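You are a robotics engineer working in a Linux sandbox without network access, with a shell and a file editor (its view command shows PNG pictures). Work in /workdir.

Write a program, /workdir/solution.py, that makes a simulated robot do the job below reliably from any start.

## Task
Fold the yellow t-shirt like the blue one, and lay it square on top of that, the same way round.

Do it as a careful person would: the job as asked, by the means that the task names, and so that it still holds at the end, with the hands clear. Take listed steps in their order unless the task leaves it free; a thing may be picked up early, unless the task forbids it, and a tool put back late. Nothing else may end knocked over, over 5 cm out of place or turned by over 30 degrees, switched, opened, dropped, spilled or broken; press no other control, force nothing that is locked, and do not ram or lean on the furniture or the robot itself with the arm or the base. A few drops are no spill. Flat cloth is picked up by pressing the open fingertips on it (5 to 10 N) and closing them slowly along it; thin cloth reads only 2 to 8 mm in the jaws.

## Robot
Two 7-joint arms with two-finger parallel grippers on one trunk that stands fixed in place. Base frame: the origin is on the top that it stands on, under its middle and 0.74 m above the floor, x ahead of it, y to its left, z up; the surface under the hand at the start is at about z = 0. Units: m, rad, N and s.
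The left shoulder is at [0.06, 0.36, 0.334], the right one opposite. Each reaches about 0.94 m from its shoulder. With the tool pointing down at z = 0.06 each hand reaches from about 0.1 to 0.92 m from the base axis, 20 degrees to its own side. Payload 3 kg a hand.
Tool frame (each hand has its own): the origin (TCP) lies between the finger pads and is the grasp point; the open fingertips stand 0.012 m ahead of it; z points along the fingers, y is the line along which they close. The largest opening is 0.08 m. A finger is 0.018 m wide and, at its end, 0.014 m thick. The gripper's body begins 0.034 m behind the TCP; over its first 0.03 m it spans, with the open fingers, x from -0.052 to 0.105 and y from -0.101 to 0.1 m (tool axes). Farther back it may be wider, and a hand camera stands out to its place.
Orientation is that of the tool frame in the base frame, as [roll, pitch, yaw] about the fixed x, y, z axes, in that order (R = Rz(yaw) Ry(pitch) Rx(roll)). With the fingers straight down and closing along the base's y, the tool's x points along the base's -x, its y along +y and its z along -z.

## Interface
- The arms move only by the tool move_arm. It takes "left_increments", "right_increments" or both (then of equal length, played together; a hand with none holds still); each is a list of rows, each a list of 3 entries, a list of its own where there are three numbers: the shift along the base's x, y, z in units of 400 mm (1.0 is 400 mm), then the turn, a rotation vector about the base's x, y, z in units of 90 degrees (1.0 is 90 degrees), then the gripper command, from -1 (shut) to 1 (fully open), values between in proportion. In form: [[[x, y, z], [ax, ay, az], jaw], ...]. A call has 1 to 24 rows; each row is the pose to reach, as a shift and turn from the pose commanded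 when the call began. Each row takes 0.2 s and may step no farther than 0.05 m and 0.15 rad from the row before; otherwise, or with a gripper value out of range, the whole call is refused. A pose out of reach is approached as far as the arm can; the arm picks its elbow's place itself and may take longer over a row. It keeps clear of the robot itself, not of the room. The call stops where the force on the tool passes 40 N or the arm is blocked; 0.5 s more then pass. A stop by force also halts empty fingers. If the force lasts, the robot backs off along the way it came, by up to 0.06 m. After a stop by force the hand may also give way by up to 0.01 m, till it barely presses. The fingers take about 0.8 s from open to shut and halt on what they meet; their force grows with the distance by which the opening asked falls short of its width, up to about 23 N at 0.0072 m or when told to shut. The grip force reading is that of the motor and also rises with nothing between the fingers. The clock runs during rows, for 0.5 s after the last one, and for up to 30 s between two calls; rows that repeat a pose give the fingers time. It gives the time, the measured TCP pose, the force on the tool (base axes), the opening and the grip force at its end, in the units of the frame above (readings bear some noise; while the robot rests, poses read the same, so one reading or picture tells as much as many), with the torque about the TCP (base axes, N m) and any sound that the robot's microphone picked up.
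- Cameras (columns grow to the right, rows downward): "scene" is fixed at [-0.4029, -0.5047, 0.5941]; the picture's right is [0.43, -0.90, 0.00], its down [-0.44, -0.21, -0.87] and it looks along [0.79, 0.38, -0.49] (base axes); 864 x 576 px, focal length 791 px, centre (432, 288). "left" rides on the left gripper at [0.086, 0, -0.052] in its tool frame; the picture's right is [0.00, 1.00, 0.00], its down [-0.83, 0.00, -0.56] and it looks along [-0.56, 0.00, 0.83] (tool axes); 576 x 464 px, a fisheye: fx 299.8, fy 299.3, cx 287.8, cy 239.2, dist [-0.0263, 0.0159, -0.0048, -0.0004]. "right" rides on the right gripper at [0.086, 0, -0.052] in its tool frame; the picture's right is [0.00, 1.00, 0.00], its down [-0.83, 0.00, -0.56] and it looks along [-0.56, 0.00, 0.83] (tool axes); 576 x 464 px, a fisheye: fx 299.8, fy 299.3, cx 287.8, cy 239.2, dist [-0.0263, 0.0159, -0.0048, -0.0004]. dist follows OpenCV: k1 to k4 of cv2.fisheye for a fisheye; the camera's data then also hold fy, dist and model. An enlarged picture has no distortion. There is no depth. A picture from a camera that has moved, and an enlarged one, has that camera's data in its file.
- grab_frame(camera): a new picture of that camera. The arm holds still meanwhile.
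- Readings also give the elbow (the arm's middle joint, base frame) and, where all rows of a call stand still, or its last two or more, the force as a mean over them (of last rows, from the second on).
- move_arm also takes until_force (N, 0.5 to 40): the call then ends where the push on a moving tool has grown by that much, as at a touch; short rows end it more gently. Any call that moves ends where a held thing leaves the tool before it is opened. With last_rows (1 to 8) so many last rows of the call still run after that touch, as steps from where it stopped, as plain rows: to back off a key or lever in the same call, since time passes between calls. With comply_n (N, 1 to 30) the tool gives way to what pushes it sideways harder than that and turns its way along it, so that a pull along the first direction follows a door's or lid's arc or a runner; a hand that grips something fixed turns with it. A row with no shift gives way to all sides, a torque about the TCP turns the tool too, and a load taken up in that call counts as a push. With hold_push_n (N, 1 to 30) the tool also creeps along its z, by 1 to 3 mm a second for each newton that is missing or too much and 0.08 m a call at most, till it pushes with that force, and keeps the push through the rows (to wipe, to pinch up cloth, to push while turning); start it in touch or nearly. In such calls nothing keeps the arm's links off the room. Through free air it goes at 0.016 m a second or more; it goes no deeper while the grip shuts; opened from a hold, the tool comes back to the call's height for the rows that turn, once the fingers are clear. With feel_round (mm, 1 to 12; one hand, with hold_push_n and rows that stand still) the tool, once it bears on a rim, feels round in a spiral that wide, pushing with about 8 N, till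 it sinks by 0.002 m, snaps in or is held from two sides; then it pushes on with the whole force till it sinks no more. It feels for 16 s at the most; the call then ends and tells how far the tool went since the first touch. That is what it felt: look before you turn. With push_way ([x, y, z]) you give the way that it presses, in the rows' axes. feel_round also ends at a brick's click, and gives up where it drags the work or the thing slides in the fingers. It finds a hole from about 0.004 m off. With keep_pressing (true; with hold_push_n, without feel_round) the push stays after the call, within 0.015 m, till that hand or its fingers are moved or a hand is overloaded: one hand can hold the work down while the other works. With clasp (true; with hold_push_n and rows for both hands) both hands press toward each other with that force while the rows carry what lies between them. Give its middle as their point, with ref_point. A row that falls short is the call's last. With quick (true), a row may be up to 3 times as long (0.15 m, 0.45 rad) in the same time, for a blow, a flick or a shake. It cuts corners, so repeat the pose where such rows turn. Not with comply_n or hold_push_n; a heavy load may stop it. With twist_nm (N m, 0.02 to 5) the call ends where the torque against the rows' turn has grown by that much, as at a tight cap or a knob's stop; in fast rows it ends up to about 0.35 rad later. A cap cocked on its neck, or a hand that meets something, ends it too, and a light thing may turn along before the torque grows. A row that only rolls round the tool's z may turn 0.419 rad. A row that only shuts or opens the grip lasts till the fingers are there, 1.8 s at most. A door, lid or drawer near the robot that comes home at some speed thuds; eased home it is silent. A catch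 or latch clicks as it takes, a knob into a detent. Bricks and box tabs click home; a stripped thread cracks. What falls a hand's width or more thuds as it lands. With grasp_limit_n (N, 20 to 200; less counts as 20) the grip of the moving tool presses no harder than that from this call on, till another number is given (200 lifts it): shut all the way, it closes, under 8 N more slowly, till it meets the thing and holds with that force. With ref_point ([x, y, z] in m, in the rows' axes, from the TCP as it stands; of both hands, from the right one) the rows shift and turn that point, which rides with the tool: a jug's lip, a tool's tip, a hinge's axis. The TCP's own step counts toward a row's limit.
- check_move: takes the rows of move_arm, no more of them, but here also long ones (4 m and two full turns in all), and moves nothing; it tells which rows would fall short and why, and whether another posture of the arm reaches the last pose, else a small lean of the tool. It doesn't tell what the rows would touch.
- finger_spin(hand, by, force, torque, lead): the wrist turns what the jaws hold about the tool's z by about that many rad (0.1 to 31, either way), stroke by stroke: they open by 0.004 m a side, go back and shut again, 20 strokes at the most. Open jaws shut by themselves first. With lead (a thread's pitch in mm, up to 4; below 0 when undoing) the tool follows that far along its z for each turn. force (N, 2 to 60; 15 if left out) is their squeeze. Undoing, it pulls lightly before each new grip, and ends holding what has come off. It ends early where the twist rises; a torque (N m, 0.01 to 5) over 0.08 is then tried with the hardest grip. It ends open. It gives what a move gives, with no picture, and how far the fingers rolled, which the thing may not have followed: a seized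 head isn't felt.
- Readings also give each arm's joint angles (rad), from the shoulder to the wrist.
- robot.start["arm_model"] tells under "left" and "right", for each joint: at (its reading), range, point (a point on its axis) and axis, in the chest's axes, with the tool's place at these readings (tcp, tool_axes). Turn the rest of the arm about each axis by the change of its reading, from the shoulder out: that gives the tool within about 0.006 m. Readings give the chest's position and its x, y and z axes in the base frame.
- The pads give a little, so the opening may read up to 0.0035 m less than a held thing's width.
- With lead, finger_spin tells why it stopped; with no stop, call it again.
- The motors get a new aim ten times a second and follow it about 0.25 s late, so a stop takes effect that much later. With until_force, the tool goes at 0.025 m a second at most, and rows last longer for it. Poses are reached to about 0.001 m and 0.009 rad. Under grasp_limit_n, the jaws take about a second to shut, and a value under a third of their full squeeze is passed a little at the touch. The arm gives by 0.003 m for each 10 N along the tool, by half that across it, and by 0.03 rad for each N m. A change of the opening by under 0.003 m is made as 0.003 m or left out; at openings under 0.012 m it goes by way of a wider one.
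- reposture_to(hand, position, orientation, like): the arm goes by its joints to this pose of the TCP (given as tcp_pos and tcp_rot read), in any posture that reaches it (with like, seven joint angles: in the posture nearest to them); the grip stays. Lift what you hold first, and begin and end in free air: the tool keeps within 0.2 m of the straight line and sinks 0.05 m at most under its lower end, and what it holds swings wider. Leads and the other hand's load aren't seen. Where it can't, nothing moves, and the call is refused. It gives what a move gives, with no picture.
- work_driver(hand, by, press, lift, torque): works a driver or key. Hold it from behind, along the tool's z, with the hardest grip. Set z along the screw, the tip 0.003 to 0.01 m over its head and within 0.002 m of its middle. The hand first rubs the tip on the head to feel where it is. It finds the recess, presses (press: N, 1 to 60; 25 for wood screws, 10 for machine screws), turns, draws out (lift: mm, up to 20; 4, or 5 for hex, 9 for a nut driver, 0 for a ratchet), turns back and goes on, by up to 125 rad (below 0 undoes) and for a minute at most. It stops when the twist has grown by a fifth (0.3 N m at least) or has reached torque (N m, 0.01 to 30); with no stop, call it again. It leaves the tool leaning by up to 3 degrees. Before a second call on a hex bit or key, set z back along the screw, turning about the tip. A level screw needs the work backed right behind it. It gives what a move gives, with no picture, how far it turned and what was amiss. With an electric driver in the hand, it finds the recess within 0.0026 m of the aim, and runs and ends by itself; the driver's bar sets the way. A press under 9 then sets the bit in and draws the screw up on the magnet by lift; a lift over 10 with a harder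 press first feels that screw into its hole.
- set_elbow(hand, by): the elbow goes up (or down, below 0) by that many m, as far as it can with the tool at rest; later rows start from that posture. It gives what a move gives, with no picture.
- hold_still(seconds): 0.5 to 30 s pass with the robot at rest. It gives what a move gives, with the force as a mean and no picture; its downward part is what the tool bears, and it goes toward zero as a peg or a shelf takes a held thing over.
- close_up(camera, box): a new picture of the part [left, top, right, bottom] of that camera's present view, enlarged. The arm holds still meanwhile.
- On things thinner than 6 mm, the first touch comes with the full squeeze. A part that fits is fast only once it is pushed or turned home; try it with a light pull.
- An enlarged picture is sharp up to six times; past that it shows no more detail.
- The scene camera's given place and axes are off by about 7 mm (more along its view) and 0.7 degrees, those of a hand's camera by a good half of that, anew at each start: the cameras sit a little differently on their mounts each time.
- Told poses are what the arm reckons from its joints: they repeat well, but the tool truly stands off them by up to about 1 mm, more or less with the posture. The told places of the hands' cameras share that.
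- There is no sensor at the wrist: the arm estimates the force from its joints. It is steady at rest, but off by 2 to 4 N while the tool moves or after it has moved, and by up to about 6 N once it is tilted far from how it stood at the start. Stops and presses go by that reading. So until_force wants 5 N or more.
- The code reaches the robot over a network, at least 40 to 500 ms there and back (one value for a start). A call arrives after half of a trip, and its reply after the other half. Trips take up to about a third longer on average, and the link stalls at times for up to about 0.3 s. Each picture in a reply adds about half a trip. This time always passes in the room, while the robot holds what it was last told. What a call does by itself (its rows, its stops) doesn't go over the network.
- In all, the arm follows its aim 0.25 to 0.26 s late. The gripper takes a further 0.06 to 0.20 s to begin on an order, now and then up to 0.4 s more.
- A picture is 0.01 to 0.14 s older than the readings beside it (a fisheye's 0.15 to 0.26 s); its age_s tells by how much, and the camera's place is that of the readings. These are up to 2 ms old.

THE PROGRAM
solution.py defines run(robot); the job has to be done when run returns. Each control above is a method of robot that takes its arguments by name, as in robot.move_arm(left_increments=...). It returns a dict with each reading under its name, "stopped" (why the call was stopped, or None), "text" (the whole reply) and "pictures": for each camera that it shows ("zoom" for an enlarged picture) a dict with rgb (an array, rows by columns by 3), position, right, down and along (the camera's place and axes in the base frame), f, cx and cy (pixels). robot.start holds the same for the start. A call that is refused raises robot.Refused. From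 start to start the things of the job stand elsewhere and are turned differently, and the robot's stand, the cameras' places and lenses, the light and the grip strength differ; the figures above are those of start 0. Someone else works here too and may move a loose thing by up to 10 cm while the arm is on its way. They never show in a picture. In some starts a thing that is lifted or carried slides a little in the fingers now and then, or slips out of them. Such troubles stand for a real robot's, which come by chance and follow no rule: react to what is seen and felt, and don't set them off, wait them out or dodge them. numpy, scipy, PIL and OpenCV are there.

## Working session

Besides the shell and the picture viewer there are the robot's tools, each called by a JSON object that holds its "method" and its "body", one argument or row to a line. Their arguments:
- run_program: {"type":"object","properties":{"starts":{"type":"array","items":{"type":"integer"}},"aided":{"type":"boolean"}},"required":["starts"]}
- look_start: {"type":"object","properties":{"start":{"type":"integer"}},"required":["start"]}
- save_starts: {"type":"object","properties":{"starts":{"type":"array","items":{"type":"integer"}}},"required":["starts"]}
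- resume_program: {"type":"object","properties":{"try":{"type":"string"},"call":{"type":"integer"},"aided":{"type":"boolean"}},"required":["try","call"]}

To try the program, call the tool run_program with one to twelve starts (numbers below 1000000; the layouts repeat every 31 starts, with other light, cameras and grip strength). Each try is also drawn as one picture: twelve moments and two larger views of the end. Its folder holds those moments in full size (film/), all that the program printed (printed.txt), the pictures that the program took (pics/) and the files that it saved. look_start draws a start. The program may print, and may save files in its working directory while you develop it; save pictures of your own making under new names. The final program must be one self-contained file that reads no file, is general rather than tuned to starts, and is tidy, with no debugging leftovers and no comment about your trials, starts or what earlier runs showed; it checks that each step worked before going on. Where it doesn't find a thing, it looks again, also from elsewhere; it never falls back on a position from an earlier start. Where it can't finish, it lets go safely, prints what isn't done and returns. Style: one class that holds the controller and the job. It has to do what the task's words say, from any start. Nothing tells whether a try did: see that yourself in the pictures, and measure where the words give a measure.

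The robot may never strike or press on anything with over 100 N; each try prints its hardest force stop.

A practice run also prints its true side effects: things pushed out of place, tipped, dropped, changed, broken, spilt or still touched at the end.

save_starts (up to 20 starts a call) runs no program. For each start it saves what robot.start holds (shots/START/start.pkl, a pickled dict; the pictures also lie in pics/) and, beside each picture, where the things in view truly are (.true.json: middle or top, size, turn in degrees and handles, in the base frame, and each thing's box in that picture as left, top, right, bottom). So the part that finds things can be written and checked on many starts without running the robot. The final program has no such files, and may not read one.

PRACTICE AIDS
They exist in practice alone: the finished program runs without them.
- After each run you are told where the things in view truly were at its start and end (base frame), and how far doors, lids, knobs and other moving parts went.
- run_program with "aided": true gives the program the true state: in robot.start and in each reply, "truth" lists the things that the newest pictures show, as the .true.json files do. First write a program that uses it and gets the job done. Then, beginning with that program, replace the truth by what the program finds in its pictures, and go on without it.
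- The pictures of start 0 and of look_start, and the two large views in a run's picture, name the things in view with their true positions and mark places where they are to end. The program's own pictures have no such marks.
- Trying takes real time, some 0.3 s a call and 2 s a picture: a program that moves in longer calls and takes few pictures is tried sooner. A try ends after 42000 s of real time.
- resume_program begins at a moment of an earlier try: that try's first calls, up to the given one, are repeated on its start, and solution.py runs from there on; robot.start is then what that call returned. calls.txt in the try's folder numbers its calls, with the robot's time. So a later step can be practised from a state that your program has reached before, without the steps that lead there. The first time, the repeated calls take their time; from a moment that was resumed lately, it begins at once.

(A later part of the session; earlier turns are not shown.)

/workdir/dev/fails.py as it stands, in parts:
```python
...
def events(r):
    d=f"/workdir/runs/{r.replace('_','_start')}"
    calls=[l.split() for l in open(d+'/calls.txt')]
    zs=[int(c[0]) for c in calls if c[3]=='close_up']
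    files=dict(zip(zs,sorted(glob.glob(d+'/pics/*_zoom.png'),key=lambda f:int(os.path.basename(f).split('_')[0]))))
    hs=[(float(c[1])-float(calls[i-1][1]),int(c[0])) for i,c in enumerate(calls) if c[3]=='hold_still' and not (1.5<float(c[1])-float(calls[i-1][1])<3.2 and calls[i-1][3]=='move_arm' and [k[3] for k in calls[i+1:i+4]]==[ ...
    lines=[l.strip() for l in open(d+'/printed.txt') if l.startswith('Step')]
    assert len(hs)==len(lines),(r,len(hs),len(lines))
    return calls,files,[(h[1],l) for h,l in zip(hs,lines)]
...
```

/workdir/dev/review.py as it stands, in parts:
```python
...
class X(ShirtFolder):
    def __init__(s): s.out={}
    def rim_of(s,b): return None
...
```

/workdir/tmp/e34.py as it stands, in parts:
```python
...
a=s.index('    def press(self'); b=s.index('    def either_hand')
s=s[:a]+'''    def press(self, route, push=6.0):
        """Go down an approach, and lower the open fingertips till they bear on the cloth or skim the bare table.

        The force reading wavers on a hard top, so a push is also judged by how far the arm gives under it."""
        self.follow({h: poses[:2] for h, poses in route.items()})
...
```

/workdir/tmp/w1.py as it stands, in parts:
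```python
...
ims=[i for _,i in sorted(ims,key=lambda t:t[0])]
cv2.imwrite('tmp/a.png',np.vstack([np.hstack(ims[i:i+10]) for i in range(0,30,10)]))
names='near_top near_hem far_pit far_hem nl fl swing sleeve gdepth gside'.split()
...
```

```bash
cd /workdir; cat src/40_job.py
```

```text
    # ---------------------------------------------------------------- looking

    def survey(self):
        """Find the pile and the shirt, from other places too if need be, and map the table."""
        for over in (None, (0.4, 0.1), (0.3, 0.55), (0.3, -0.55)):
            self.park(over)
            pictures = {h: self.photo(h) for h in HANDS}
            shirt = self.yellow(np.where(MAP[..., 1:] > 0, *(self.top_view(pictures[h], 0.01) for h in HANDS)))
            piles = [(abs(pile.middle[1] - self.pose[h][1]), pile) for h in HANDS
                     if (pile := self.find_pile(pictures[h]))]
            if piles:
                self.pile = min(piles, key=lambda found: found[0])[1]
            if shirt.any() and (piles or self.pile and self.beyond(self.pile, MAP[shirt]).min() < 0):
                self.shirt_at = MAP[shirt].mean(0)
                self.map_table(pictures)
                self.trace("survey", table=self.table, walls=self.walls, pile=np.hstack(self.pile), shirt=self.shirt_at)
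                return
        raise Trouble("the yellow shirt or the blue one is not to be seen")

    def close_look(self, place):
        """A sharp picture from above a place."""
        hand = self.park(place)
        self.trace("look", hand=hand)
        return self.robot.close_up(camera=hand, box=[108, 20, 468, 380])["pictures"]["zoom"]

    def look(self, height=0.004):
        """A sharp picture of the shirt, and its patch on the map."""
        for _ in range(3):
            picture, expected = self.close_look(self.shirt_at), self.shirt_at
            view = self.top_view(picture, height)
            mask = self.yellow(view)
            self.trace("view", view=view)
            if not mask.any():
                self.survey()
                continue
            self.shirt_at = MAP[mask].mean(0)
            if np.linalg.norm(self.shirt_at - expected) < 0.1:
                return picture, mask
        raise Trouble("the shirt is not to be seen whole")

    def within(self, mask, point, inset):
        """The point of a patch nearest to one given that lies inset from its rim and clear of the table's edge."""
        points = MAP[(ndimage.distance_transform_edt(mask) * CELL >= inset) & (MAP[..., 0] < self.table[0] - 0.025)]
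        if not len(points):
            raise Trouble("no part of the shirt lies where it can be pinched")
        return points[np.argmin(np.linalg.norm(points - point, axis=1))]

    def corner_near(self, mask, point, way):
        """The shirt's corner that points that way near a point."""
        near = mask & (np.linalg.norm(MAP - point, axis=2) < 0.045) & (MAP[..., 0] < self.table[0])
        return self.tip_of(near, way)[0] if near.any() else point

    # ------------------------------------------------------------ spreading out

    def hang_length(self, hand):
        """How far the shirt hangs below a hand, as the other hand sees it; a short bundle stays above that view."""
        picture, top = self.photo(OTHER[hand]), self.pose[hand][:3]
        across = np.r_[left_of(unit(top[:2] - picture["position"][:2])), 0]
        drop, aside = np.meshgrid(np.arange(0, top[2] + 0.03, CELL), np.arange(-0.2, 0.2, CELL), indexing="ij")
        mask = self.yellow(self.sample(picture, top + aside[..., None] * across - drop[..., None] * [0, 0, 1]))
        if not self.holds(hand):
            raise Trouble("the shirt does not hang from the hand")
        return min(drop[mask].max(initial=0.26), 0.52)

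    def take_lowest(self, hand):
        """Let the shirt hang from a hand, sweep its lowest end onto the table and pinch that with the other hand."""
        other, side = OTHER[hand], SIDE[hand]
        spot = self.free_spot(side * 0.06)
        held, idle = self.pose[hand], self.pose[other]
        watch = self.at(other, spot + [0.02, -side * 0.3], 0.34, side * np.pi / 2, tilt=-0.3, opening=0.08)
        aside = self.at(other, (max(idle[0], 0.36), -side * max(-side * idle[1], -side * watch[1])), max(idle[2], 0.32))
        yaw = np.clip(held[3] * -side, 0.0, 2.0) * -side
        self.go({hand: [self.at(hand, 0.7 * held[:2] + 0.3 * spot, max(0.3, held[2])), self.at(hand, spot, 0.55, yaw)],
                 other: [aside, watch]}, [LOOSE, HOLDING])
        length = self.hang_length(hand)
        self.trace("state", length=length)
        trailing = ((0.0, -0.07, length + 0.03), (0.02, 0.22, length - 0.075), (0.03, 0.31, length - 0.21))
        following = ((-0.34, 0.33, -0.1), (-0.1, 0.27, 0.2), (-0.02, 0.24, 0.25))
        self.go({hand: [self.at(hand, spot + [x, side * y], max(z, 0.1)) for x, y, z in trailing],
                 other: [self.at(other, spot + [0.02, side * y], z, tilt=tilt) for y, z, tilt in following]},
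                [LOOSE, LOOSE, HOLDING], 0.035)
        view = self.top_view(self.photo(other), 0.004)
        mask = self.yellow(view) & (np.linalg.norm(MAP - spot, axis=2) < 0.23)
        if not mask.any():
            raise Trouble("the shirt's end did not reach the table")
        tip, out = self.tip_of(mask, [0, -side])
        self.trace("tip", view=view, points=[tip])
        self.take(({other: Grip(tip - 0.018 * out, left_of(out), 0.04, anchored=False)}, {}))
        return length

    def hand_over_hand(self, hand, from_corner):
        """Work on to a cuff and the opposite hem corner, and lay the shirt down from those."""
        for turn in range(6):
            if self.take_lowest(hand) > 0.42 and (turn or from_corner):
                middle = 1.5 * self.free_spot()[1]
                self.go({h: [self.at(h, self.pose[h], 0.15 + self.pose[h][2] / 2),
                             self.at(h, (0.42, middle + SIDE[h] * 0.2), 0.37)] for h in HANDS}, [LOOSE, HOLDING])
                span = self.stretch(0.53)
                if span > 0.46 - 0.012 * turn:
                    cloth = [(0, left, 0) for left in np.linspace(-span, span, 5) / 2]
                    cloth += [(outward, side * left, -0.03) for outward, left in ((0.23, 0.1), (0.17, 0.18))
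                              for side in (1, -1)]
                    spot = self.find_spot(span, 0.29, cloth, (0.26, 0))
                    self.lay(spot, span - 0.01, 0.26)
                    self.shirt_at = spot.middle + 0.1 * along(spot.heading)
                    return
            self.release([hand], 0.07)
            hand = OTHER[hand]
        raise Trouble("the shirt does not come to hang by its corners")

    def pick_up(self, mask, choices):
        """Pinch an end of the shirt by the first choice of hand and heading, or by a handier one; gives the hand."""
        free = mask & (self.beyond(self.pile, MAP) > 0.04)

        def grip_at(angle):
            if free.sum() < 400:
                return Grip(self.within(mask, self.pile.middle, 0.02), along(angle), 0.05, PILE_TOP + 0.01, False)
            tip, out = self.tip_of(free, along(angle))
            return Grip(self.within(mask, tip - 0.018 * out, 0.005), left_of(out), 0.05, 0.002, False)

        def cost(option):
            hand, grip = option
            return (self.reach(hand, grip.place, 0.42) + max(0, 0.06 - self.room_at(grip.place)[0])
                    + max(0, grip.place[0] - self.table[0] + 0.04)
                    + (option is not options[0]) * (0.025 + 0.01 * self.chance.random()))

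        options = [(hand, grip_at(angle)) for hand, angle in choices]
        hand, = self.take(*(({hand: grip}, {}) for hand, grip in sorted(options, key=cost)[:6]))
        return hand

    def shake_out(self):
        """Pick the shirt up by any end and get it by two opposite corners."""
        self.survey()
        _, mask = self.look(0.012)
        stacked = self.beyond(self.pile, self.shirt_at) < 0
        first = "right" if stacked and self.neck_side() < 0 else "left"
        hand = self.pick_up(mask, [(first, -0.7), *product(HANDS, np.arange(0, 6.2, 0.5))])
        self.hand_over_hand(hand, from_corner=False)

    def side_spot(self, neck):
        """The spot for the shirt laid down from one side, with its neck to the left (1) or right (-1)."""
        cloth = [(outward, neck * left, -0.03) for outward in (0, 0.08, 0.16, 0.235)
                 for left in (-0.197, -0.09, 0.02, 0.12, 0.22)]
        return self.find_spot(0.37, 0.33, cloth + [(0.325, neck * 0.118, 0.025)], (0.06, -neck * 0.19))

    def neck_side(self):
        """Whether the flat shirt's neck had better lie to the left (1) or to the right (-1), or either will do (0)."""
        gain = self.side_spot(-1).cost - self.side_spot(1).cost
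        return int(np.sign(gain)) * (abs(gain) > 0.02)

    def turn_over(self, shoulder, hem):
        """Lift the shirt by a shoulder and the hem on that side, and trail it down with that side nearest."""
        neck = np.sign(shoulder.place[1] - hem.place[1])
        grips = dict(zip(HANDS, (shoulder, hem)[::int(neck)]))
        spot = self.side_spot(neck)
        apart = grips["left"].place - grips["right"].place
        turn = wrap(spot.heading + np.pi / 2 - heading(apart))
        way = self.laying(spot, min(np.linalg.norm(apart), 0.34), 0.34, turn)
        for h in HANDS:
            way[h].insert(0, (*(0.6 * grips[h].place + 0.4 * np.array(way[h][0][:2])), 0.2, 0.4 * turn))
        self.follow({h: poses[:2] for h, poses in self.take((grips, way)).items()})
        self.lay(spot, self.stretch(0.395), 0.34)
        self.shirt_at = spot.middle + 0.13 * along(spot.heading)

    def seam_grip(self, lie, mask, point, least=BOTH_LAYERS):
        """A pinch along the shirt's top edge, at a depth and side."""
        place = self.within(mask, lie.collar + point @ lie.frame, 0.012)
        return Grip(place, lie.frame[1], 0.04, anchored=False, least=least)

    def open_out(self):
        """From the slanting lie, lift the far shoulder and its hem corner; from any other, try a corner not yet held.

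        A shirt whose hem corner is bunched, or would end out of one hand's reach, is taken up by that shoulder."""
        for _ in range(6):
            self.survey()
            _, mask = self.look()
            lie = self.fit_slanting(mask)
            hem_depth, hem_side, _, end_side = lie.shape[:4]
            neck = -int(np.sign(lie.frame[0, 1]))
            wanted = self.neck_side() or neck
            neck_hand, hem_hand = HANDS[::wanted]
            overhang = (lie.corners[-2] - lie.collar) @ lie.frame[1] - SHOULDER_GRIP[1]
            self.trace("slanting", shape=lie.shape, error=lie.error, neck=neck, wanted=wanted, over=overhang, lines=[lie.corners])
            if lie.error > (0.01 if end_side > -0.16 else 0.016) or end_side > -0.125 or overhang > 0.13:
                hand, way = (neck_hand, neck) if end_side > -0.16 else (hem_hand, -0.7 * wanted)
                self.hand_over_hand(self.pick_up(mask, [(hand, 0.8 * way), (hand, way)]), lie.error < 0.018)
            elif neck != wanted or lie.error > 0.01 or np.hypot(hem_depth, hem_side) < 0.42:
                self.take(({neck_hand: self.seam_grip(lie, mask, SHOULDER_GRIP, ONE_LAYER)}, {}))
                self.hand_over_hand(neck_hand, from_corner=False)
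            else:
                tip, out = self.tip_of(mask, unit(lie.corners[0] - lie.corners[-1]))
                hem = Grip(tip - 0.018 * out, left_of(out), 0.045, anchored=False)
                self.turn_over(self.seam_grip(lie, mask, SHOULDER_GRIP), hem)
                self.face_up = 0.0
                return
        raise Mess("the shirt does not lie spread between its corners")

    def lay_flat(self):
        """Turn the shirt over till it lies flat on its face with the near side folded in; gives how it lies.

        Each turn changes the face, so what the neckline shows is added up over all looks. After a pinch at the crease
        has failed, the shirt is first hung out by its side seam, where both layers join."""
        creased = False
        for turn in range(7):
            picture, mask = self.look()
            lie = self.fit_flat(mask)
            front = self.neckline(picture, lie.collar, lie.frame, 0.004, (0.8, 1.3), 8)[0]
            near_top, near_hem, far_pit, far_hem, near_length, far_length, _, _ = lie.shape
            self.trace("lie", shape=lie.shape, error=lie.error, front=front, lines=[lie.corners])
            self.face_up += front - 0.42
            clean = lie.error < 0.006 and min(near_length, far_length) > 0.405
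            if lie.error > 0.016 or near_top + far_pit < 0.17 or creased and not clean:
                break
            folded = 0.07 < near_top < 0.094 and near_hem < 0.12 and 0.205 < near_hem + far_hem < 0.25
            if clean and folded and self.face_up < -0.15:
                return lie, mask
            creased, out = turn > 0 or not self.failures, unit(lie.corners[1] - lie.corners[0])
            seam, inset, least = ((CREASE_GRIP, 0.07, BOTH_HEMS - 0.0002 * self.failures) if creased
                                  else (SHOULDER_GRIP, 0.012, ONE_LAYER))
            corner = self.corner_near(mask, lie.corners[1], out + lie.frame[0])
            hem = self.within(mask, corner - inset * out - 0.017 * lie.frame[0], 0.011)
            self.trace("grips", points=[hem])
            self.turn_over(self.seam_grip(lie, mask, seam), Grip(hem, out, 0.04, anchored=False, least=least))
            self.face_up = -self.face_up
            if creased:
                self.failures = 0
        raise Mess("the shirt does not come to lie flat")

    # ------------------------------------------------------------------ folding

    def fold_side(self):
        """With the shirt flat on its face, fold the far hem corner and sleeve in to the blue shirt's width.

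        A sleeve that lies stretched out has no slack to give, so it is drawn less far."""
        lie, mask = self.lay_flat()
        near_top, *_, swing, sleeve = lie.shape
        far_top = np.clip(WIDTH - near_top + 0.03 * swing + 0.016 * (sleeve - 0.4), 0.08, 0.093)
        down = unit(lie.corners[0] - lie.corners[-1])
        out = left_of(down) * np.sign(lie.frame[1] @ left_of(down))
        top = lie.collar + [0.03, far_top] @ lie.frame
        crease = unit(lie.corners[0] + WIDTH * out - top)
        out = unit(out - (out @ crease) * crease)
        corner = self.corner_near(mask, lie.corners[1], out + down)
        pair = [Grip(self.within(mask, lie.corners[4], 0.016), out, 0.032),
                Grip(self.within(mask, corner - 0.009 * out - 0.012 * down, 0.006), out, 0.032)]
        grips, way = dict(zip(HANDS, sorted(pair, key=lambda grip: -grip.place[1]))), {}
        for h, grip in grips.items():
            held = grip.place - grip.gap / 2 * out
            radius = (held - top) @ out
            height, tug = (0.03, 0.005 * out - 0.004 * down) if grip is pair[0] else (0.022, 0.006 * out)
            way[h] = self.and_off([(*(held - radius * (1 - c) * out - tug * (c < 0)), height + s * max(radius, 0.02), 0)
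                                   for c, s in ((0.55, 0.55), (0.0, 0.9), (-0.65, 0.55), (-1.0, 0.0))])
        self.trace("fold", points=[g.place for g in pair], lines=[[top, top + 0.4 * crease]])
< truncated lines 255-297 >
...de = (inner - landing @ out) / 2, (landing - (pair[0].place + pair[1].place) / 2) @ left_of(out)
        pulls = np.maximum(abs(landing[1]) - np.array([0.175, 0.21, 0.245, 0.275]), 0.0) / abs(out[1])
        crease = landing + (radius + 0.01) * out + np.outer([-0.09, 0, 0.09], left_of(out))
        rooms = {pull: min(self.room_at(crease + pull * out).min(), 0.025) for pull in pulls}
        pulls = [pull for pull, room in rooms.items() if room > max(rooms.values()) - 0.01]
        options = []
        for order, pull in product((1, -1), pulls):
            stations = [(0.3 * pull - 0.015, 0.075, 0), (pull + min(pull, 0.028) - 0.045, 0.13, 0)]
            stations += [(pull - (1 - c) * radius, 0.03 + s * radius, (1 - c) / 2)
                         for c, s in ((-0.1, 0.86), (-0.55, 0.58), (-0.9, 0.2), (-1.0, 0.0))]
            grips = dict(zip(HANDS[::order], pair))
            ways = {h: [(*(grip.place + (ahead - grip.gap / 2) * out + share * aside * left_of(out)), height, 0)
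                        for ahead, height, share in stations] for h, grip in grips.items()}
            options.append((grips, {h: self.and_off(way) for h, way in ways.items()}))
        self.trace("half", landing=landing, radius=radius, points=[*(g.place for g in pair), *rest])
        route = self.take(*options[:5], easy=3.0)
        rest += np.mean([route[h][-2, :2] for h in HANDS], 0) - landing
        shift = np.zeros(2)
        for first in (0, 1, 1):
            for poses in route.values():
                poses[1, :2] -= (shift @ out) * out
            self.follow({h: poses[first:3] for h, poses in route.items()}, 0.03)
            if not all(self.holds(h) for h in HANDS):
                raise Mess("the shirt slipped from the fingers")
            shift = self.end_shift(rest, -out)
            if shift @ out > -0.018:
                break
        route = {h: poses[3:] + np.outer([0.6, 1, 1, 1], np.r_[shift, np.zeros(5)]) for h, poses in route.items()}
        self.put(self.clear([(route, [HOLDING] * 4)]))
        self.shirt_at, self.collar = rest.mean(0) + shift + 0.1 * out, heading(-out)

    def end_shift(self, expected, way):
        """How far the strip's end on the table lies from where it is expected, as the hands' cameras see it."""
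        shifts = []
        for h in HANDS:
            view = self.top_view(self.photo(h), 0.01)
            window = Box(expected.mean(0), heading(way), 0.26, 0.3)
            points = MAP[self.yellow(view) & (self.beyond(window, MAP) < 0)]
            if len(points) > 1500:
                ends = self.end_of(points, way)
                self.trace("hem", view=view, shift=np.mean(ends - expected, 0), spans=np.linalg.norm([ends[0] - ends[1], expected[0] - expected[1]], axis=1), points=[*expected, *ends])
                if abs(np.diff(ends - expected, axis=0)[0] @ left_of(way)) < 0.02:
                    shifts.append(np.mean(ends - expected, 0))
        if not shifts:
            return np.zeros(2)
        return np.clip(np.mean(shifts, 0), -0.06, 0.06)

    # ----------------------------------------------------------------- stacking

    def inspect(self, level, slack):
        """The folded shirt's picture, patch and rectangle, having seen that it is neat and of the right size."""
        picture, mask = self.look(level + 0.01)
        box = self.fit_box(mask, self.collar)
        self.collar = box.heading
        over, fill = self.beyond(box, self.outline(mask)).max(), mask.sum() * CELL ** 2 / (box.length * box.width)
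        self.trace("packet", box=np.hstack(box), over=over, fill=fill, lines=[self.rim_of(box), self.rim_of(self.pile)])
        sized = 0.19 < box.length < 0.245 + slack and 0.155 < box.width < 0.197 + slack
        if not sized or over > 0.015 + slack or fill < 0.96:
            raise Mess("the shirt is not folded neatly")
        return picture, mask, box

    def draw_pile_near(self):
        """Slide a pile whose fold faces the robot out, under pressing fingertips, till both hands reach that fold."""
        for attempt in range(4):
            self.pile = self.find_pile(self.close_look(self.pile.middle)) or self.pile
            (x, y), side = self.pile.middle, np.sign(self.pile.middle[1] - self.shirt_at[1])
            goal = (max(x, min(0.385, self.table[0] - 0.2)),
                    side * min(max(side * y, side * self.shirt_at[1] + 0.32), 0.43))
            shift = goal - self.pile.middle
            if np.cos(self.pile.heading) < 0 or np.linalg.norm(shift) < 0.035:
                return
            if self.pile_home is None:
                self.pile_home = self.pile.middle
            way = np.array([(*goal, PILE_TOP + up, 0) for up in (0.013, 0.06)])
            options = [self.either_hand(Grip(self.pile.middle, out, 0.07, PILE_TOP - 0.003), way)
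                       for out in (unit(shift), left_of(unit(shift)))]
            route = self.approach([option for pair in zip(*options) for option in pair])
            self.press(route, 10.0 + attempt)
            hand, = route
            self.feel({hand: np.r_[goal, self.pose[hand][2:]]}, 20, 20)
            self.trace("state", "drawn", shift=shift)
            self.follow({hand: route[hand][4:]})
            self.survey()
        raise Trouble("the pile does not slide into reach")

    def carrying(self, grips, start, hang, bite):
        """The hands' ways that lift the folded shirt by its fold, turn it while it hangs and trail it onto the pile."""
        out, ahead = grips["left"].out, along(self.pile.heading)
        turn = wrap(self.pile.heading - heading(out))
        end = self.pile.middle + axes_of(self.pile.heading) @ self.aim + (0.02 - (hang + bite) / 2) * ahead
        stations = [(*(end + outward * hang * ahead), PILE_TOP + 0.034 + up * hang, turn, roll)
                    for outward, up, roll in ((1.2, 1.15, 0), (1.17, 0.96, 0), (0.79, 0.82, 0), (0.38, 0.5, -0.16),
                                              (0.11, 0.14, -0.4), (0, 0, -0.4))]
        x, y, z = stations[0][:3]
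        middle = np.array([(*start, 0.1, 0, 0), (*start, z, 0, 0),
                           (max(0.36, (start[0] + x) / 2), (start[1] + y) / 2, z + 0.01, 0.6 * turn, 0), *stations,
                           (*(end - 0.05 * ahead), PILE_TOP + 0.064, turn, -0.4)])
        across = np.column_stack([along(heading(out) + np.pi / 2 + middle[:, 3]).T, np.zeros((len(middle), 3))])
        return {h: middle + (grip.place - start) @ left_of(out) * across for h, grip in grips.items()}

    def stack(self):
        """Lift the folded shirt by its fold, with both hands, and lay it on the pile with its collar up."""
        self.survey()
        if self.beyond(self.pile, self.shirt_at) < 0:
            return
        self.draw_pile_near()
        _, mask, box = self.inspect(0.0, 0.009)
        out, bite = -along(box.heading), 0.03 + 0.005 * self.failures
        pair, inner = self.end_grips(mask, out, bite, WITH_FLAP - 0.0005 * self.failures)
        start = box.middle + (inner - box.middle @ out) * out
        hang = inner - np.percentile(MAP[mask] @ out, 0.1)
        grips = dict(zip(HANDS, pair[::int(np.sign(np.cos(self.pile.heading)))]))
        self.trace("carry", hang=hang, gaps=np.array([g.gap for g in pair]), points=[g.place for g in pair])
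        route = self.take((grips, self.carrying(grips, start, hang, bite)), patience=8)
        self.trace("folding", pile=np.hstack(self.pile), end=np.array([route[h][8, 3:6] for h in HANDS]).ravel())
        ahead = along(self.pile.heading)
        for poses in route.values():
            poses[7:, :2] += 0.02 * (0.39 - tool_axes(poses[8, 3:6])[:2, 2] @ ahead) * ahead
        self.follow({h: poses[:4] for h, poses in route.items()}, 0.028)
        self.read(self.robot.hold_still(seconds=1.5))
        self.trace("film")
        if not all(self.holds(h) for h in HANDS):
            raise Mess("the folded shirt slipped from the fingers")
        self.shirt_at, self.collar = self.pile.middle, self.pile.heading
        self.put({h: poses[4:] for h, poses in route.items()}, 0.02)

    def check(self, pushed=False):
        """See that the shirt lies smooth and square on the blue one, with its collar showing in the middle.

        The margins kept against errors of sight shrink as time runs on. A miss corrects the aim of the next attempt."""
        slack = 0.003 * min(self.state["time"] / 2500, 1) ** 2 + 0.004 * pushed
        picture, mask, box = self.inspect(PILE_TOP - 0.005, slack)
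        view, frame = self.top_view(picture, PILE_TOP), -axes_of(box.heading).T
        tips = box.middle + np.percentile((MAP[mask] - box.middle) @ frame[0], 0.1) * frame[0]
        front, offset = self.neckline(picture, tips - 0.016 * frame[0], frame, PILE_TOP + 0.014, (-1.25, 1.25), 20)
        shading = np.hypot(*np.gradient(cv2.GaussianBlur(self.tints(view)[2], (0, 0), 2)))
        rough = shading[ndimage.binary_erosion(mask, iterations=8) & ((MAP - tips) @ frame[0] > 0.075)].mean()
        blue = ndimage.binary_opening(self.blue(view), iterations=1) & (self.beyond(self.pile, MAP) < 0.05)
        size, outer = self.bounds(mask, box.heading), self.bounds(mask, self.pile.heading)
        bare = self.beyond(outer, MAP[blue]).max(initial=0)
        shift = (outer.middle - self.pile.middle) @ axes_of(outer.heading)
        miss = np.max(np.abs(shift) + np.abs(np.subtract(outer[2:], self.pile[2:])) / 2)
        self.aim -= 0.3 * np.clip(shift, -0.02, 0.02)
        turn = wrap(box.heading - self.pile.heading)
        self.trace("square", shift=(self.pile.middle - outer.middle) @ axes_of(outer.heading), lines=[self.rim_of(outer), self.rim_of(self.pile)])
        self.trace("check", front=front, offset=offset, bare=bare, rough=rough * 10, miss=miss, turn=turn, size=np.array(size[2:]))
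        if not pushed and (front < 0.31 or abs(offset[1]) > 0.016 + slack):
            raise Mess("the collar does not show in the middle")
        if abs(size.length - 0.232) > 0.019 + slack or abs(size.width - 0.192) > 0.018 + slack:
            raise Mess("the shirt is not of the blue one's size")
        if rough > 0.015 + slack:
            raise Mess("the shirt does not lie smooth")
        if bare > 0.017 + slack or miss > 0.023 + 2 * slack or abs(turn) > 0.17:
            raise Mess("the shirt does not lie square on the pile")

    def push_pile(self, shift):
        """Push the whole pile along one of its axes, with the open fingertips against the foot of its lowest shirt."""
        way, distance = unit(shift), np.linalg.norm(shift)
        start = self.pile.middle - (np.abs(way @ axes_of(self.pile.heading)) @ self.pile[2:] / 2 + 0.021) * way
        stations = ((-0.035, 0.1), (-0.03, 0.0185), (distance, 0.0185), (distance - 0.03, 0.024),
                    (distance - 0.04, 0.12))
        self.room = np.maximum(self.beyond(self.pile, MAP - shift), 0)
        routes = [({h: [self.at(h, start + ahead * way, z, heading(-way), 0.3, 0.08) for ahead, z in stations]},
                   [LOOSE, HOLDING, PUSHING, PUSHING, AIMING, HOLDING])
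                  for h in sorted(HANDS, key=lambda h: -SIDE[h] * start[1])]
        (hand, poses), = self.clear(routes, True, 3.0, 2).items()
        self.trace("push", hand=hand, shift=shift, poses=np.round(poses[:, :6], 2).tolist())
        self.follow({hand: poses[:2]})
        if self.feel({hand: poses[2]}, 10, 8):
            raise Trouble("something stands under a hand")
        self.feel({hand: poses[3]}, 20, 20)
        self.trace("state", "pushed")
        self.follow({hand: poses[4:] + np.r_[self.pose[hand][:2] - poses[3, :2], np.zeros(5)]}, 0.02)

    def pile_outline(self, expected):
        """The rectangle round the pile and what lies on it, looked for at a place."""
        view = self.top_view(self.close_look(expected), PILE_TOP + 0.005)
        self.trace("view", view=view)
        near = np.linalg.norm(MAP - expected, axis=2) < 0.3
        mask = self.largest(ndimage.binary_closing(self.yellow(view) | self.blue(view), iterations=2) & near)
        if not mask.any():
            raise Trouble("the pile is not to be seen")
        return self.fit_box(mask, self.pile.heading)

    def return_pile(self):
        """Push a pile that has been slid out back to its place."""
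        seen = self.pile_outline(self.pile.middle)
        offset, skew = np.clip(self.pile.middle - seen.middle, -0.015, 0.015), self.pile.heading - seen.heading
        for _ in range(5):
            self.pile = self.pile._replace(middle=seen.middle + offset, heading=seen.heading + skew)
            self.trace("moved", pile=np.hstack(self.pile), home=self.pile_home, lines=[self.rim_of(seen), self.rim_of(self.pile)])
            rest = self.pile_home - self.pile.middle
            if np.linalg.norm(rest) < 0.028 + 0.005 * self.failures:
                return
            legs = [axis * (axis @ rest) for axis in axes_of(self.pile.heading).T if abs(axis @ rest) > 0.018]
            shift = max(legs, key=lambda leg: leg[0])
            self.push_pile(shift)
            seen = self.pile_outline(seen.middle + shift)
        raise Trouble("the pile does not go back to its place")

    def finish(self):
        """Leave the pile in its place, with the shirt still neat on it."""
        if self.pile_home is not None:
            self.return_pile()
            self.shirt_at, self.collar = self.pile[:2]
            self.check(pushed=True)

    # ------------------------------------------------------------------ the job

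    def work(self):
        """Go through the steps; one that fails is tried again, and a shirt out of shape is begun anew."""
        steps = (self.shake_out, self.open_out, self.fold_side, self.fold_in_half, self.stack, self.check, self.finish)
        done = 0
        while done < len(steps):
            try:
                steps[done]()
                done, self.failures = done + 1, 0
            except (Trouble, self.robot.Refused) as trouble:
                print(f"Step {steps[done].__name__} has failed: {trouble}.")
                self.trace("state", "TROUBLE", steps[done].__name__, trouble)
                self.let_go()
                self.read(self.robot.hold_still(seconds=0.5))
                self.failures += 1
                if isinstance(trouble, Mess) or self.failures > 3:
                    if self.state["time"] > PATIENCE:
                        return self.give_up()
                    done = self.failures = 0
        print("Done: the yellow shirt lies folded on the blue one.")

    def give_up(self):
        """Put the pile back, raise the open hands clear of everything, and say what is left undone."""
        print("Not done: the yellow shirt does not lie neatly folded on the blue one.")
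        try:
            if self.pile_home is not None:
                self.return_pile()
            self.park()
        except (Trouble, self.robot.Refused) as trouble:
            print(f"Nor is all put back: {trouble}.")
```

```bash
cd /workdir; sed -i "s/def __init__(s): s.out={}/def __init__(s): s.out={}; s.state={'time':1500}; s.aim=np.zeros(2)/" dev/review.py; time python dev/review.py 059_224 059_228 059_204 059_205 059_206 059_207; ls runs/059_start207; ls runs/059_start207/film
```

```text
059_224  122 t=345.2 head=-3.03 pile=[0.215 0.177] strip=[0.425 0.165] pre=[0.203 0.178]/[0.216 0.187] | box=[0.223 0.197] over=0.029 fill=1.003 size=[0.239 0.229] front=0.77 off=[0.003 0.012] bare=0.000 miss=0.052 rough=0.110 turn=-0.13 shift=[ 0.001 -0.022] NOTNEAT the shirt is not of the blue one's size
059_224  350 t=1012.7 head=-3.01 pile=[0.215 0.177] strip=[0.419 0.167] pre=[0.199 0.178]/[0.209 0.187] | box=[0.216 0.189] over=0.008 fill=1.008 size=[0.227 0.204] front=0.76 off=[-0.002  0.   ] bare=0.003 miss=0.031 rough=0.078 turn=-0.06 shift=[-0.006 -0.019] the shirt does not lie square on the pile
059_224  585 t=1663.3 head=-3.01 pile=[0.215 0.177] strip=[0.418 0.168] pre=[0.204 0.179]/[0.212 0.191] | box=[0.226 0.185] over=0.014 fill=1.000 size=[0.234 0.203] front=0.42 off=[0.003 0.005] bare=0.000 miss=0.018 rough=0.109 turn=-0.08 shift=[-0.001 -0.005] OK
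059_228  261 t=742.9 head=-0.48 pile=[0.214 0.178] strip=[0.418 0.167] pre=[0.207 0.171]/[0.215 0.179] | box=[0.213 0.181] over=0.013 fill=1.012 size=[0.228 0.192] front=0.54 off=[ 0.002 -0.006] bare=0.000 miss=0.024 rough=0.076 turn=-0.04 shift=[0.005 0.016] OK
059_228  430 t=1248.3 head=-0.48 pile=[0.215 0.178] strip=[0.424 0.174] pre=[0.207 0.182]/[0.219 0.188] | box=[0.232 0.2  ] over=0.010 fill=1.017 size=[0.245 0.218] front=0.73 off=[0.005 0.   ] bare=0.000 miss=0.024 rough=0.092 turn=-0.05 shift=[-0.004 -0.003] NOTNEAT the shirt is not of the blue one's size
059_228  592 t=1748.5 head=-0.48 pile=[0.215 0.178] strip=[0.416 0.165] pre=[0.203 0.173]/[0.211 0.177] | box=[0.215 0.172] over=0.012 fill=1.009 size=[0.23  0.178] front=0.57 off=[-0.018 -0.011] bare=0.000 miss=0.011 rough=0.096 turn=-0.06 shift=[0.002 0.002] OK
059_204  117 t=343.7 head=-3.00 pile=[0.213 0.175] strip=[0.423 0.166] pre=[0.201 0.168]/[0.218 0.176] | box=[0.222 0.176] over=0.010 fill=1.004 size=[0.235 0.188] front=0.52 off=[ 0.005 -0.011] bare=0.000 miss=0.015 rough=0.110 turn=-0.08 shift=[0.004 0.007] OK
059_205  637 t=1771.0 head=0.48 pile=[0.218 0.179] strip=[0.419 0.167] pre=[0.2   0.172]/[0.207 0.178] | box=[0.219 0.181] over=0.012 fill=0.998 size=[0.229 0.201] front=0.66 off=[0.004 0.01 ] bare=0.000 miss=0.022 rough=0.108 turn=-0.14 shift=[-0.    0.01] OK
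059_206  133 t=403.3 head=0.35 pile=[0.215 0.177] strip=[0.416 0.173] pre=[0.206 0.188]/[0.219 0.194] | box=[0.217 0.194] over=0.008 fill=1.002 size=[0.229 0.205] front=0.42 off=[-0.019 -0.018] bare=0.000 miss=0.024 rough=0.121 turn=0.04 shift=[-0.009  0.009] the collar does not show in the middle
059_206  293 t=885.2 head=0.35 pile=[0.215 0.177] strip=[0.416 0.167] pre=[0.197 0.183]/[0.212 0.193] | box=[0.223 0.188] over=0.016 fill=1.012 size=[0.234 0.206] front=0.39 off=[ 0.001 -0.02 ] bare=0.000 miss=0.025 rough=0.090 turn=0.08 shift=[-0.006  0.01 ] the collar does not show in the middle
059_206  485 t=1472.5 head=0.35 pile=[0.216 0.177] strip=[0.42  0.176] pre=[0.206 0.194]/[0.218 0.202] | box=[0.222 0.185] over=0.009 fill=1.002 size=[0.235 0.198] front=0.63 off=[-0.015  0.011] bare=0.000 miss=0.014 rough=0.076 turn=-0.01 shift=[-0.005 -0.003] OK
059_207  126 t=344.7 head=3.10 pile=[0.214 0.176] strip=[0.431 0.165] pre=[0.214 0.17 ]/[0.223 0.178] | box=[0.208 0.184] over=0.025 fill=1.007 size=[0.22  0.216] front=0.67 off=[-0.002  0.005] bare=0.019 miss=0.054 rough=0.181 turn=0.03 shift=[-0.003 -0.034] NOTNEAT the shirt is not of the blue one's size
059_207  280 t=764.2 head=3.10 pile=[0.214 0.176] strip=[0.431 0.168] pre=[0.215 0.174]/[0.223 0.18 ] | box=[0.209 0.193] over=0.014 fill=1.001 size=[0.22  0.213] front=0.86 off=[0.008 0.009] bare=0.000 miss=0.019 rough=0.128 turn=-0.01 shift=[-0.007 -0.001] the shirt is not of the blue one's size
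059_207  535 t=1463.2 head=3.11 pile=[0.214 0.177] strip=[0.43  0.165] pre=[0.212 0.172]/[0.224 0.176] | box=[0.207 0.179] over=0.012 fill=1.011 size=[0.219 0.193] front=0.66 off=[-0.006  0.01 ] bare=0.011 miss=0.023 rough=0.090 turn=-0.04 shift=[-0.006 -0.014] OK
calls.txt
film
film.png
pics
printed.txt
solution.py
00_0s.png
01_40s.png
02_83s.png
03_136s.png
04_214s.png
05_333s.png
06_461s.png
07_642s.png
08_910s.png
09_1069s.png
10_1253s.png
11_1479s.png
real	0m11.813s
user	0m10.416s
sys	0m1.058s
```

```bash
cd /workdir; for s in 224 228 204 205 206 207; do echo == $s; cat runs/059_start$s/printed.txt; done
```

```text
== 224
Step check has failed: the shirt is not folded neatly.
Step fold_side has failed: a pinch caught too little.
Step check has failed: the shirt does not lie square on the pile.
Step shake_out has failed: a pinch caught too little.
Done: the yellow shirt lies folded on the blue one.
== 228
Step fold_side has failed: the shirt does not come to lie flat.
Step check has failed: the shirt does not lie square on the pile.
Step check has failed: the shirt is not folded neatly.
Done: the yellow shirt lies folded on the blue one.
== 204
Done: the yellow shirt lies folded on the blue one.
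== 205
Step shake_out has failed: the shirt slipped from the fingers.
Step fold_side has failed: the shirt does not come to lie flat.
Step fold_side has failed: the shirt does not come to lie flat.
Step fold_side has failed: the shirt does not come to lie flat.
Step fold_side has failed: the shirt does not come to lie flat.
Step fold_side has failed: a pinch caught too little.
Step fold_side has failed: a pinch caught too little.
Step fold_in_half has failed: a pinch caught too little.
Step stack has failed: a hand fell short of its way.
Step stack has failed: a pinch caught too little.
Step stack has failed: a pinch caught too little.
Done: the yellow shirt lies folded on the blue one.
== 206
Step fold_in_half has failed: a pinch caught too little.
Step check has failed: the collar does not show in the middle.
Step check has failed: the shirt is not folded neatly.
Step fold_side has failed: a pinch caught too little.
Done: the yellow shirt lies folded on the blue one.
== 207
Step check has failed: the shirt is not folded neatly.
Step check has failed: the shirt is not of the blue one's size.
Done: the yellow shirt lies folded on the blue one.
```

```bash
cd /workdir; cat > tmp/endm.py <<'E'
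import sys,glob,os,cv2,numpy as np
rows=[]
for r in sys.argv[1:]:
    d=f"runs/{r.replace('_','_start')}"
    z=sorted(glob.glob(d+'/pics/*_zoom.png'),key=lambda f:int(os.path.basename(f).split('_')[0]))[-1]
    im=cv2.imread(z); h,w=im.shape[:2]
    hsv=cv2.cvtColor(im,cv2.COLOR_BGR2HSV); m=((hsv[...,0]>18)&(hsv[...,0]<38)&(hsv[...,1]>130)).astype(np.uint8)
    n,l,st,c=cv2.connectedComponentsWithStats(m); k=1+np.argmax(st[1:,4]); cx,cy=c[k].astype(int); R=int(max(st[k,2:4])*.72)
    p=cv2.copyMakeBorder(im,R,R,R,R,0)[cy:cy+2*R,cx:cx+2*R]; p=cv2.resize(p,(520,520),interpolation=cv2.INTER_CUBIC)
    cv2.putText(p,r,(5,20),0,.7,(255,0,255),2); rows.append(p)
rows+=[rows[0]*0]*(-len(rows)%3)
cv2.imwrite('tmp/a.png',np.vstack([np.hstack(rows[i:i+3]) for i in range(0,len(rows),3)]))
E
python tmp/endm.py 059_224 059_228 059_204 059_205 059_206 059_207
```

```text
(no output)
```

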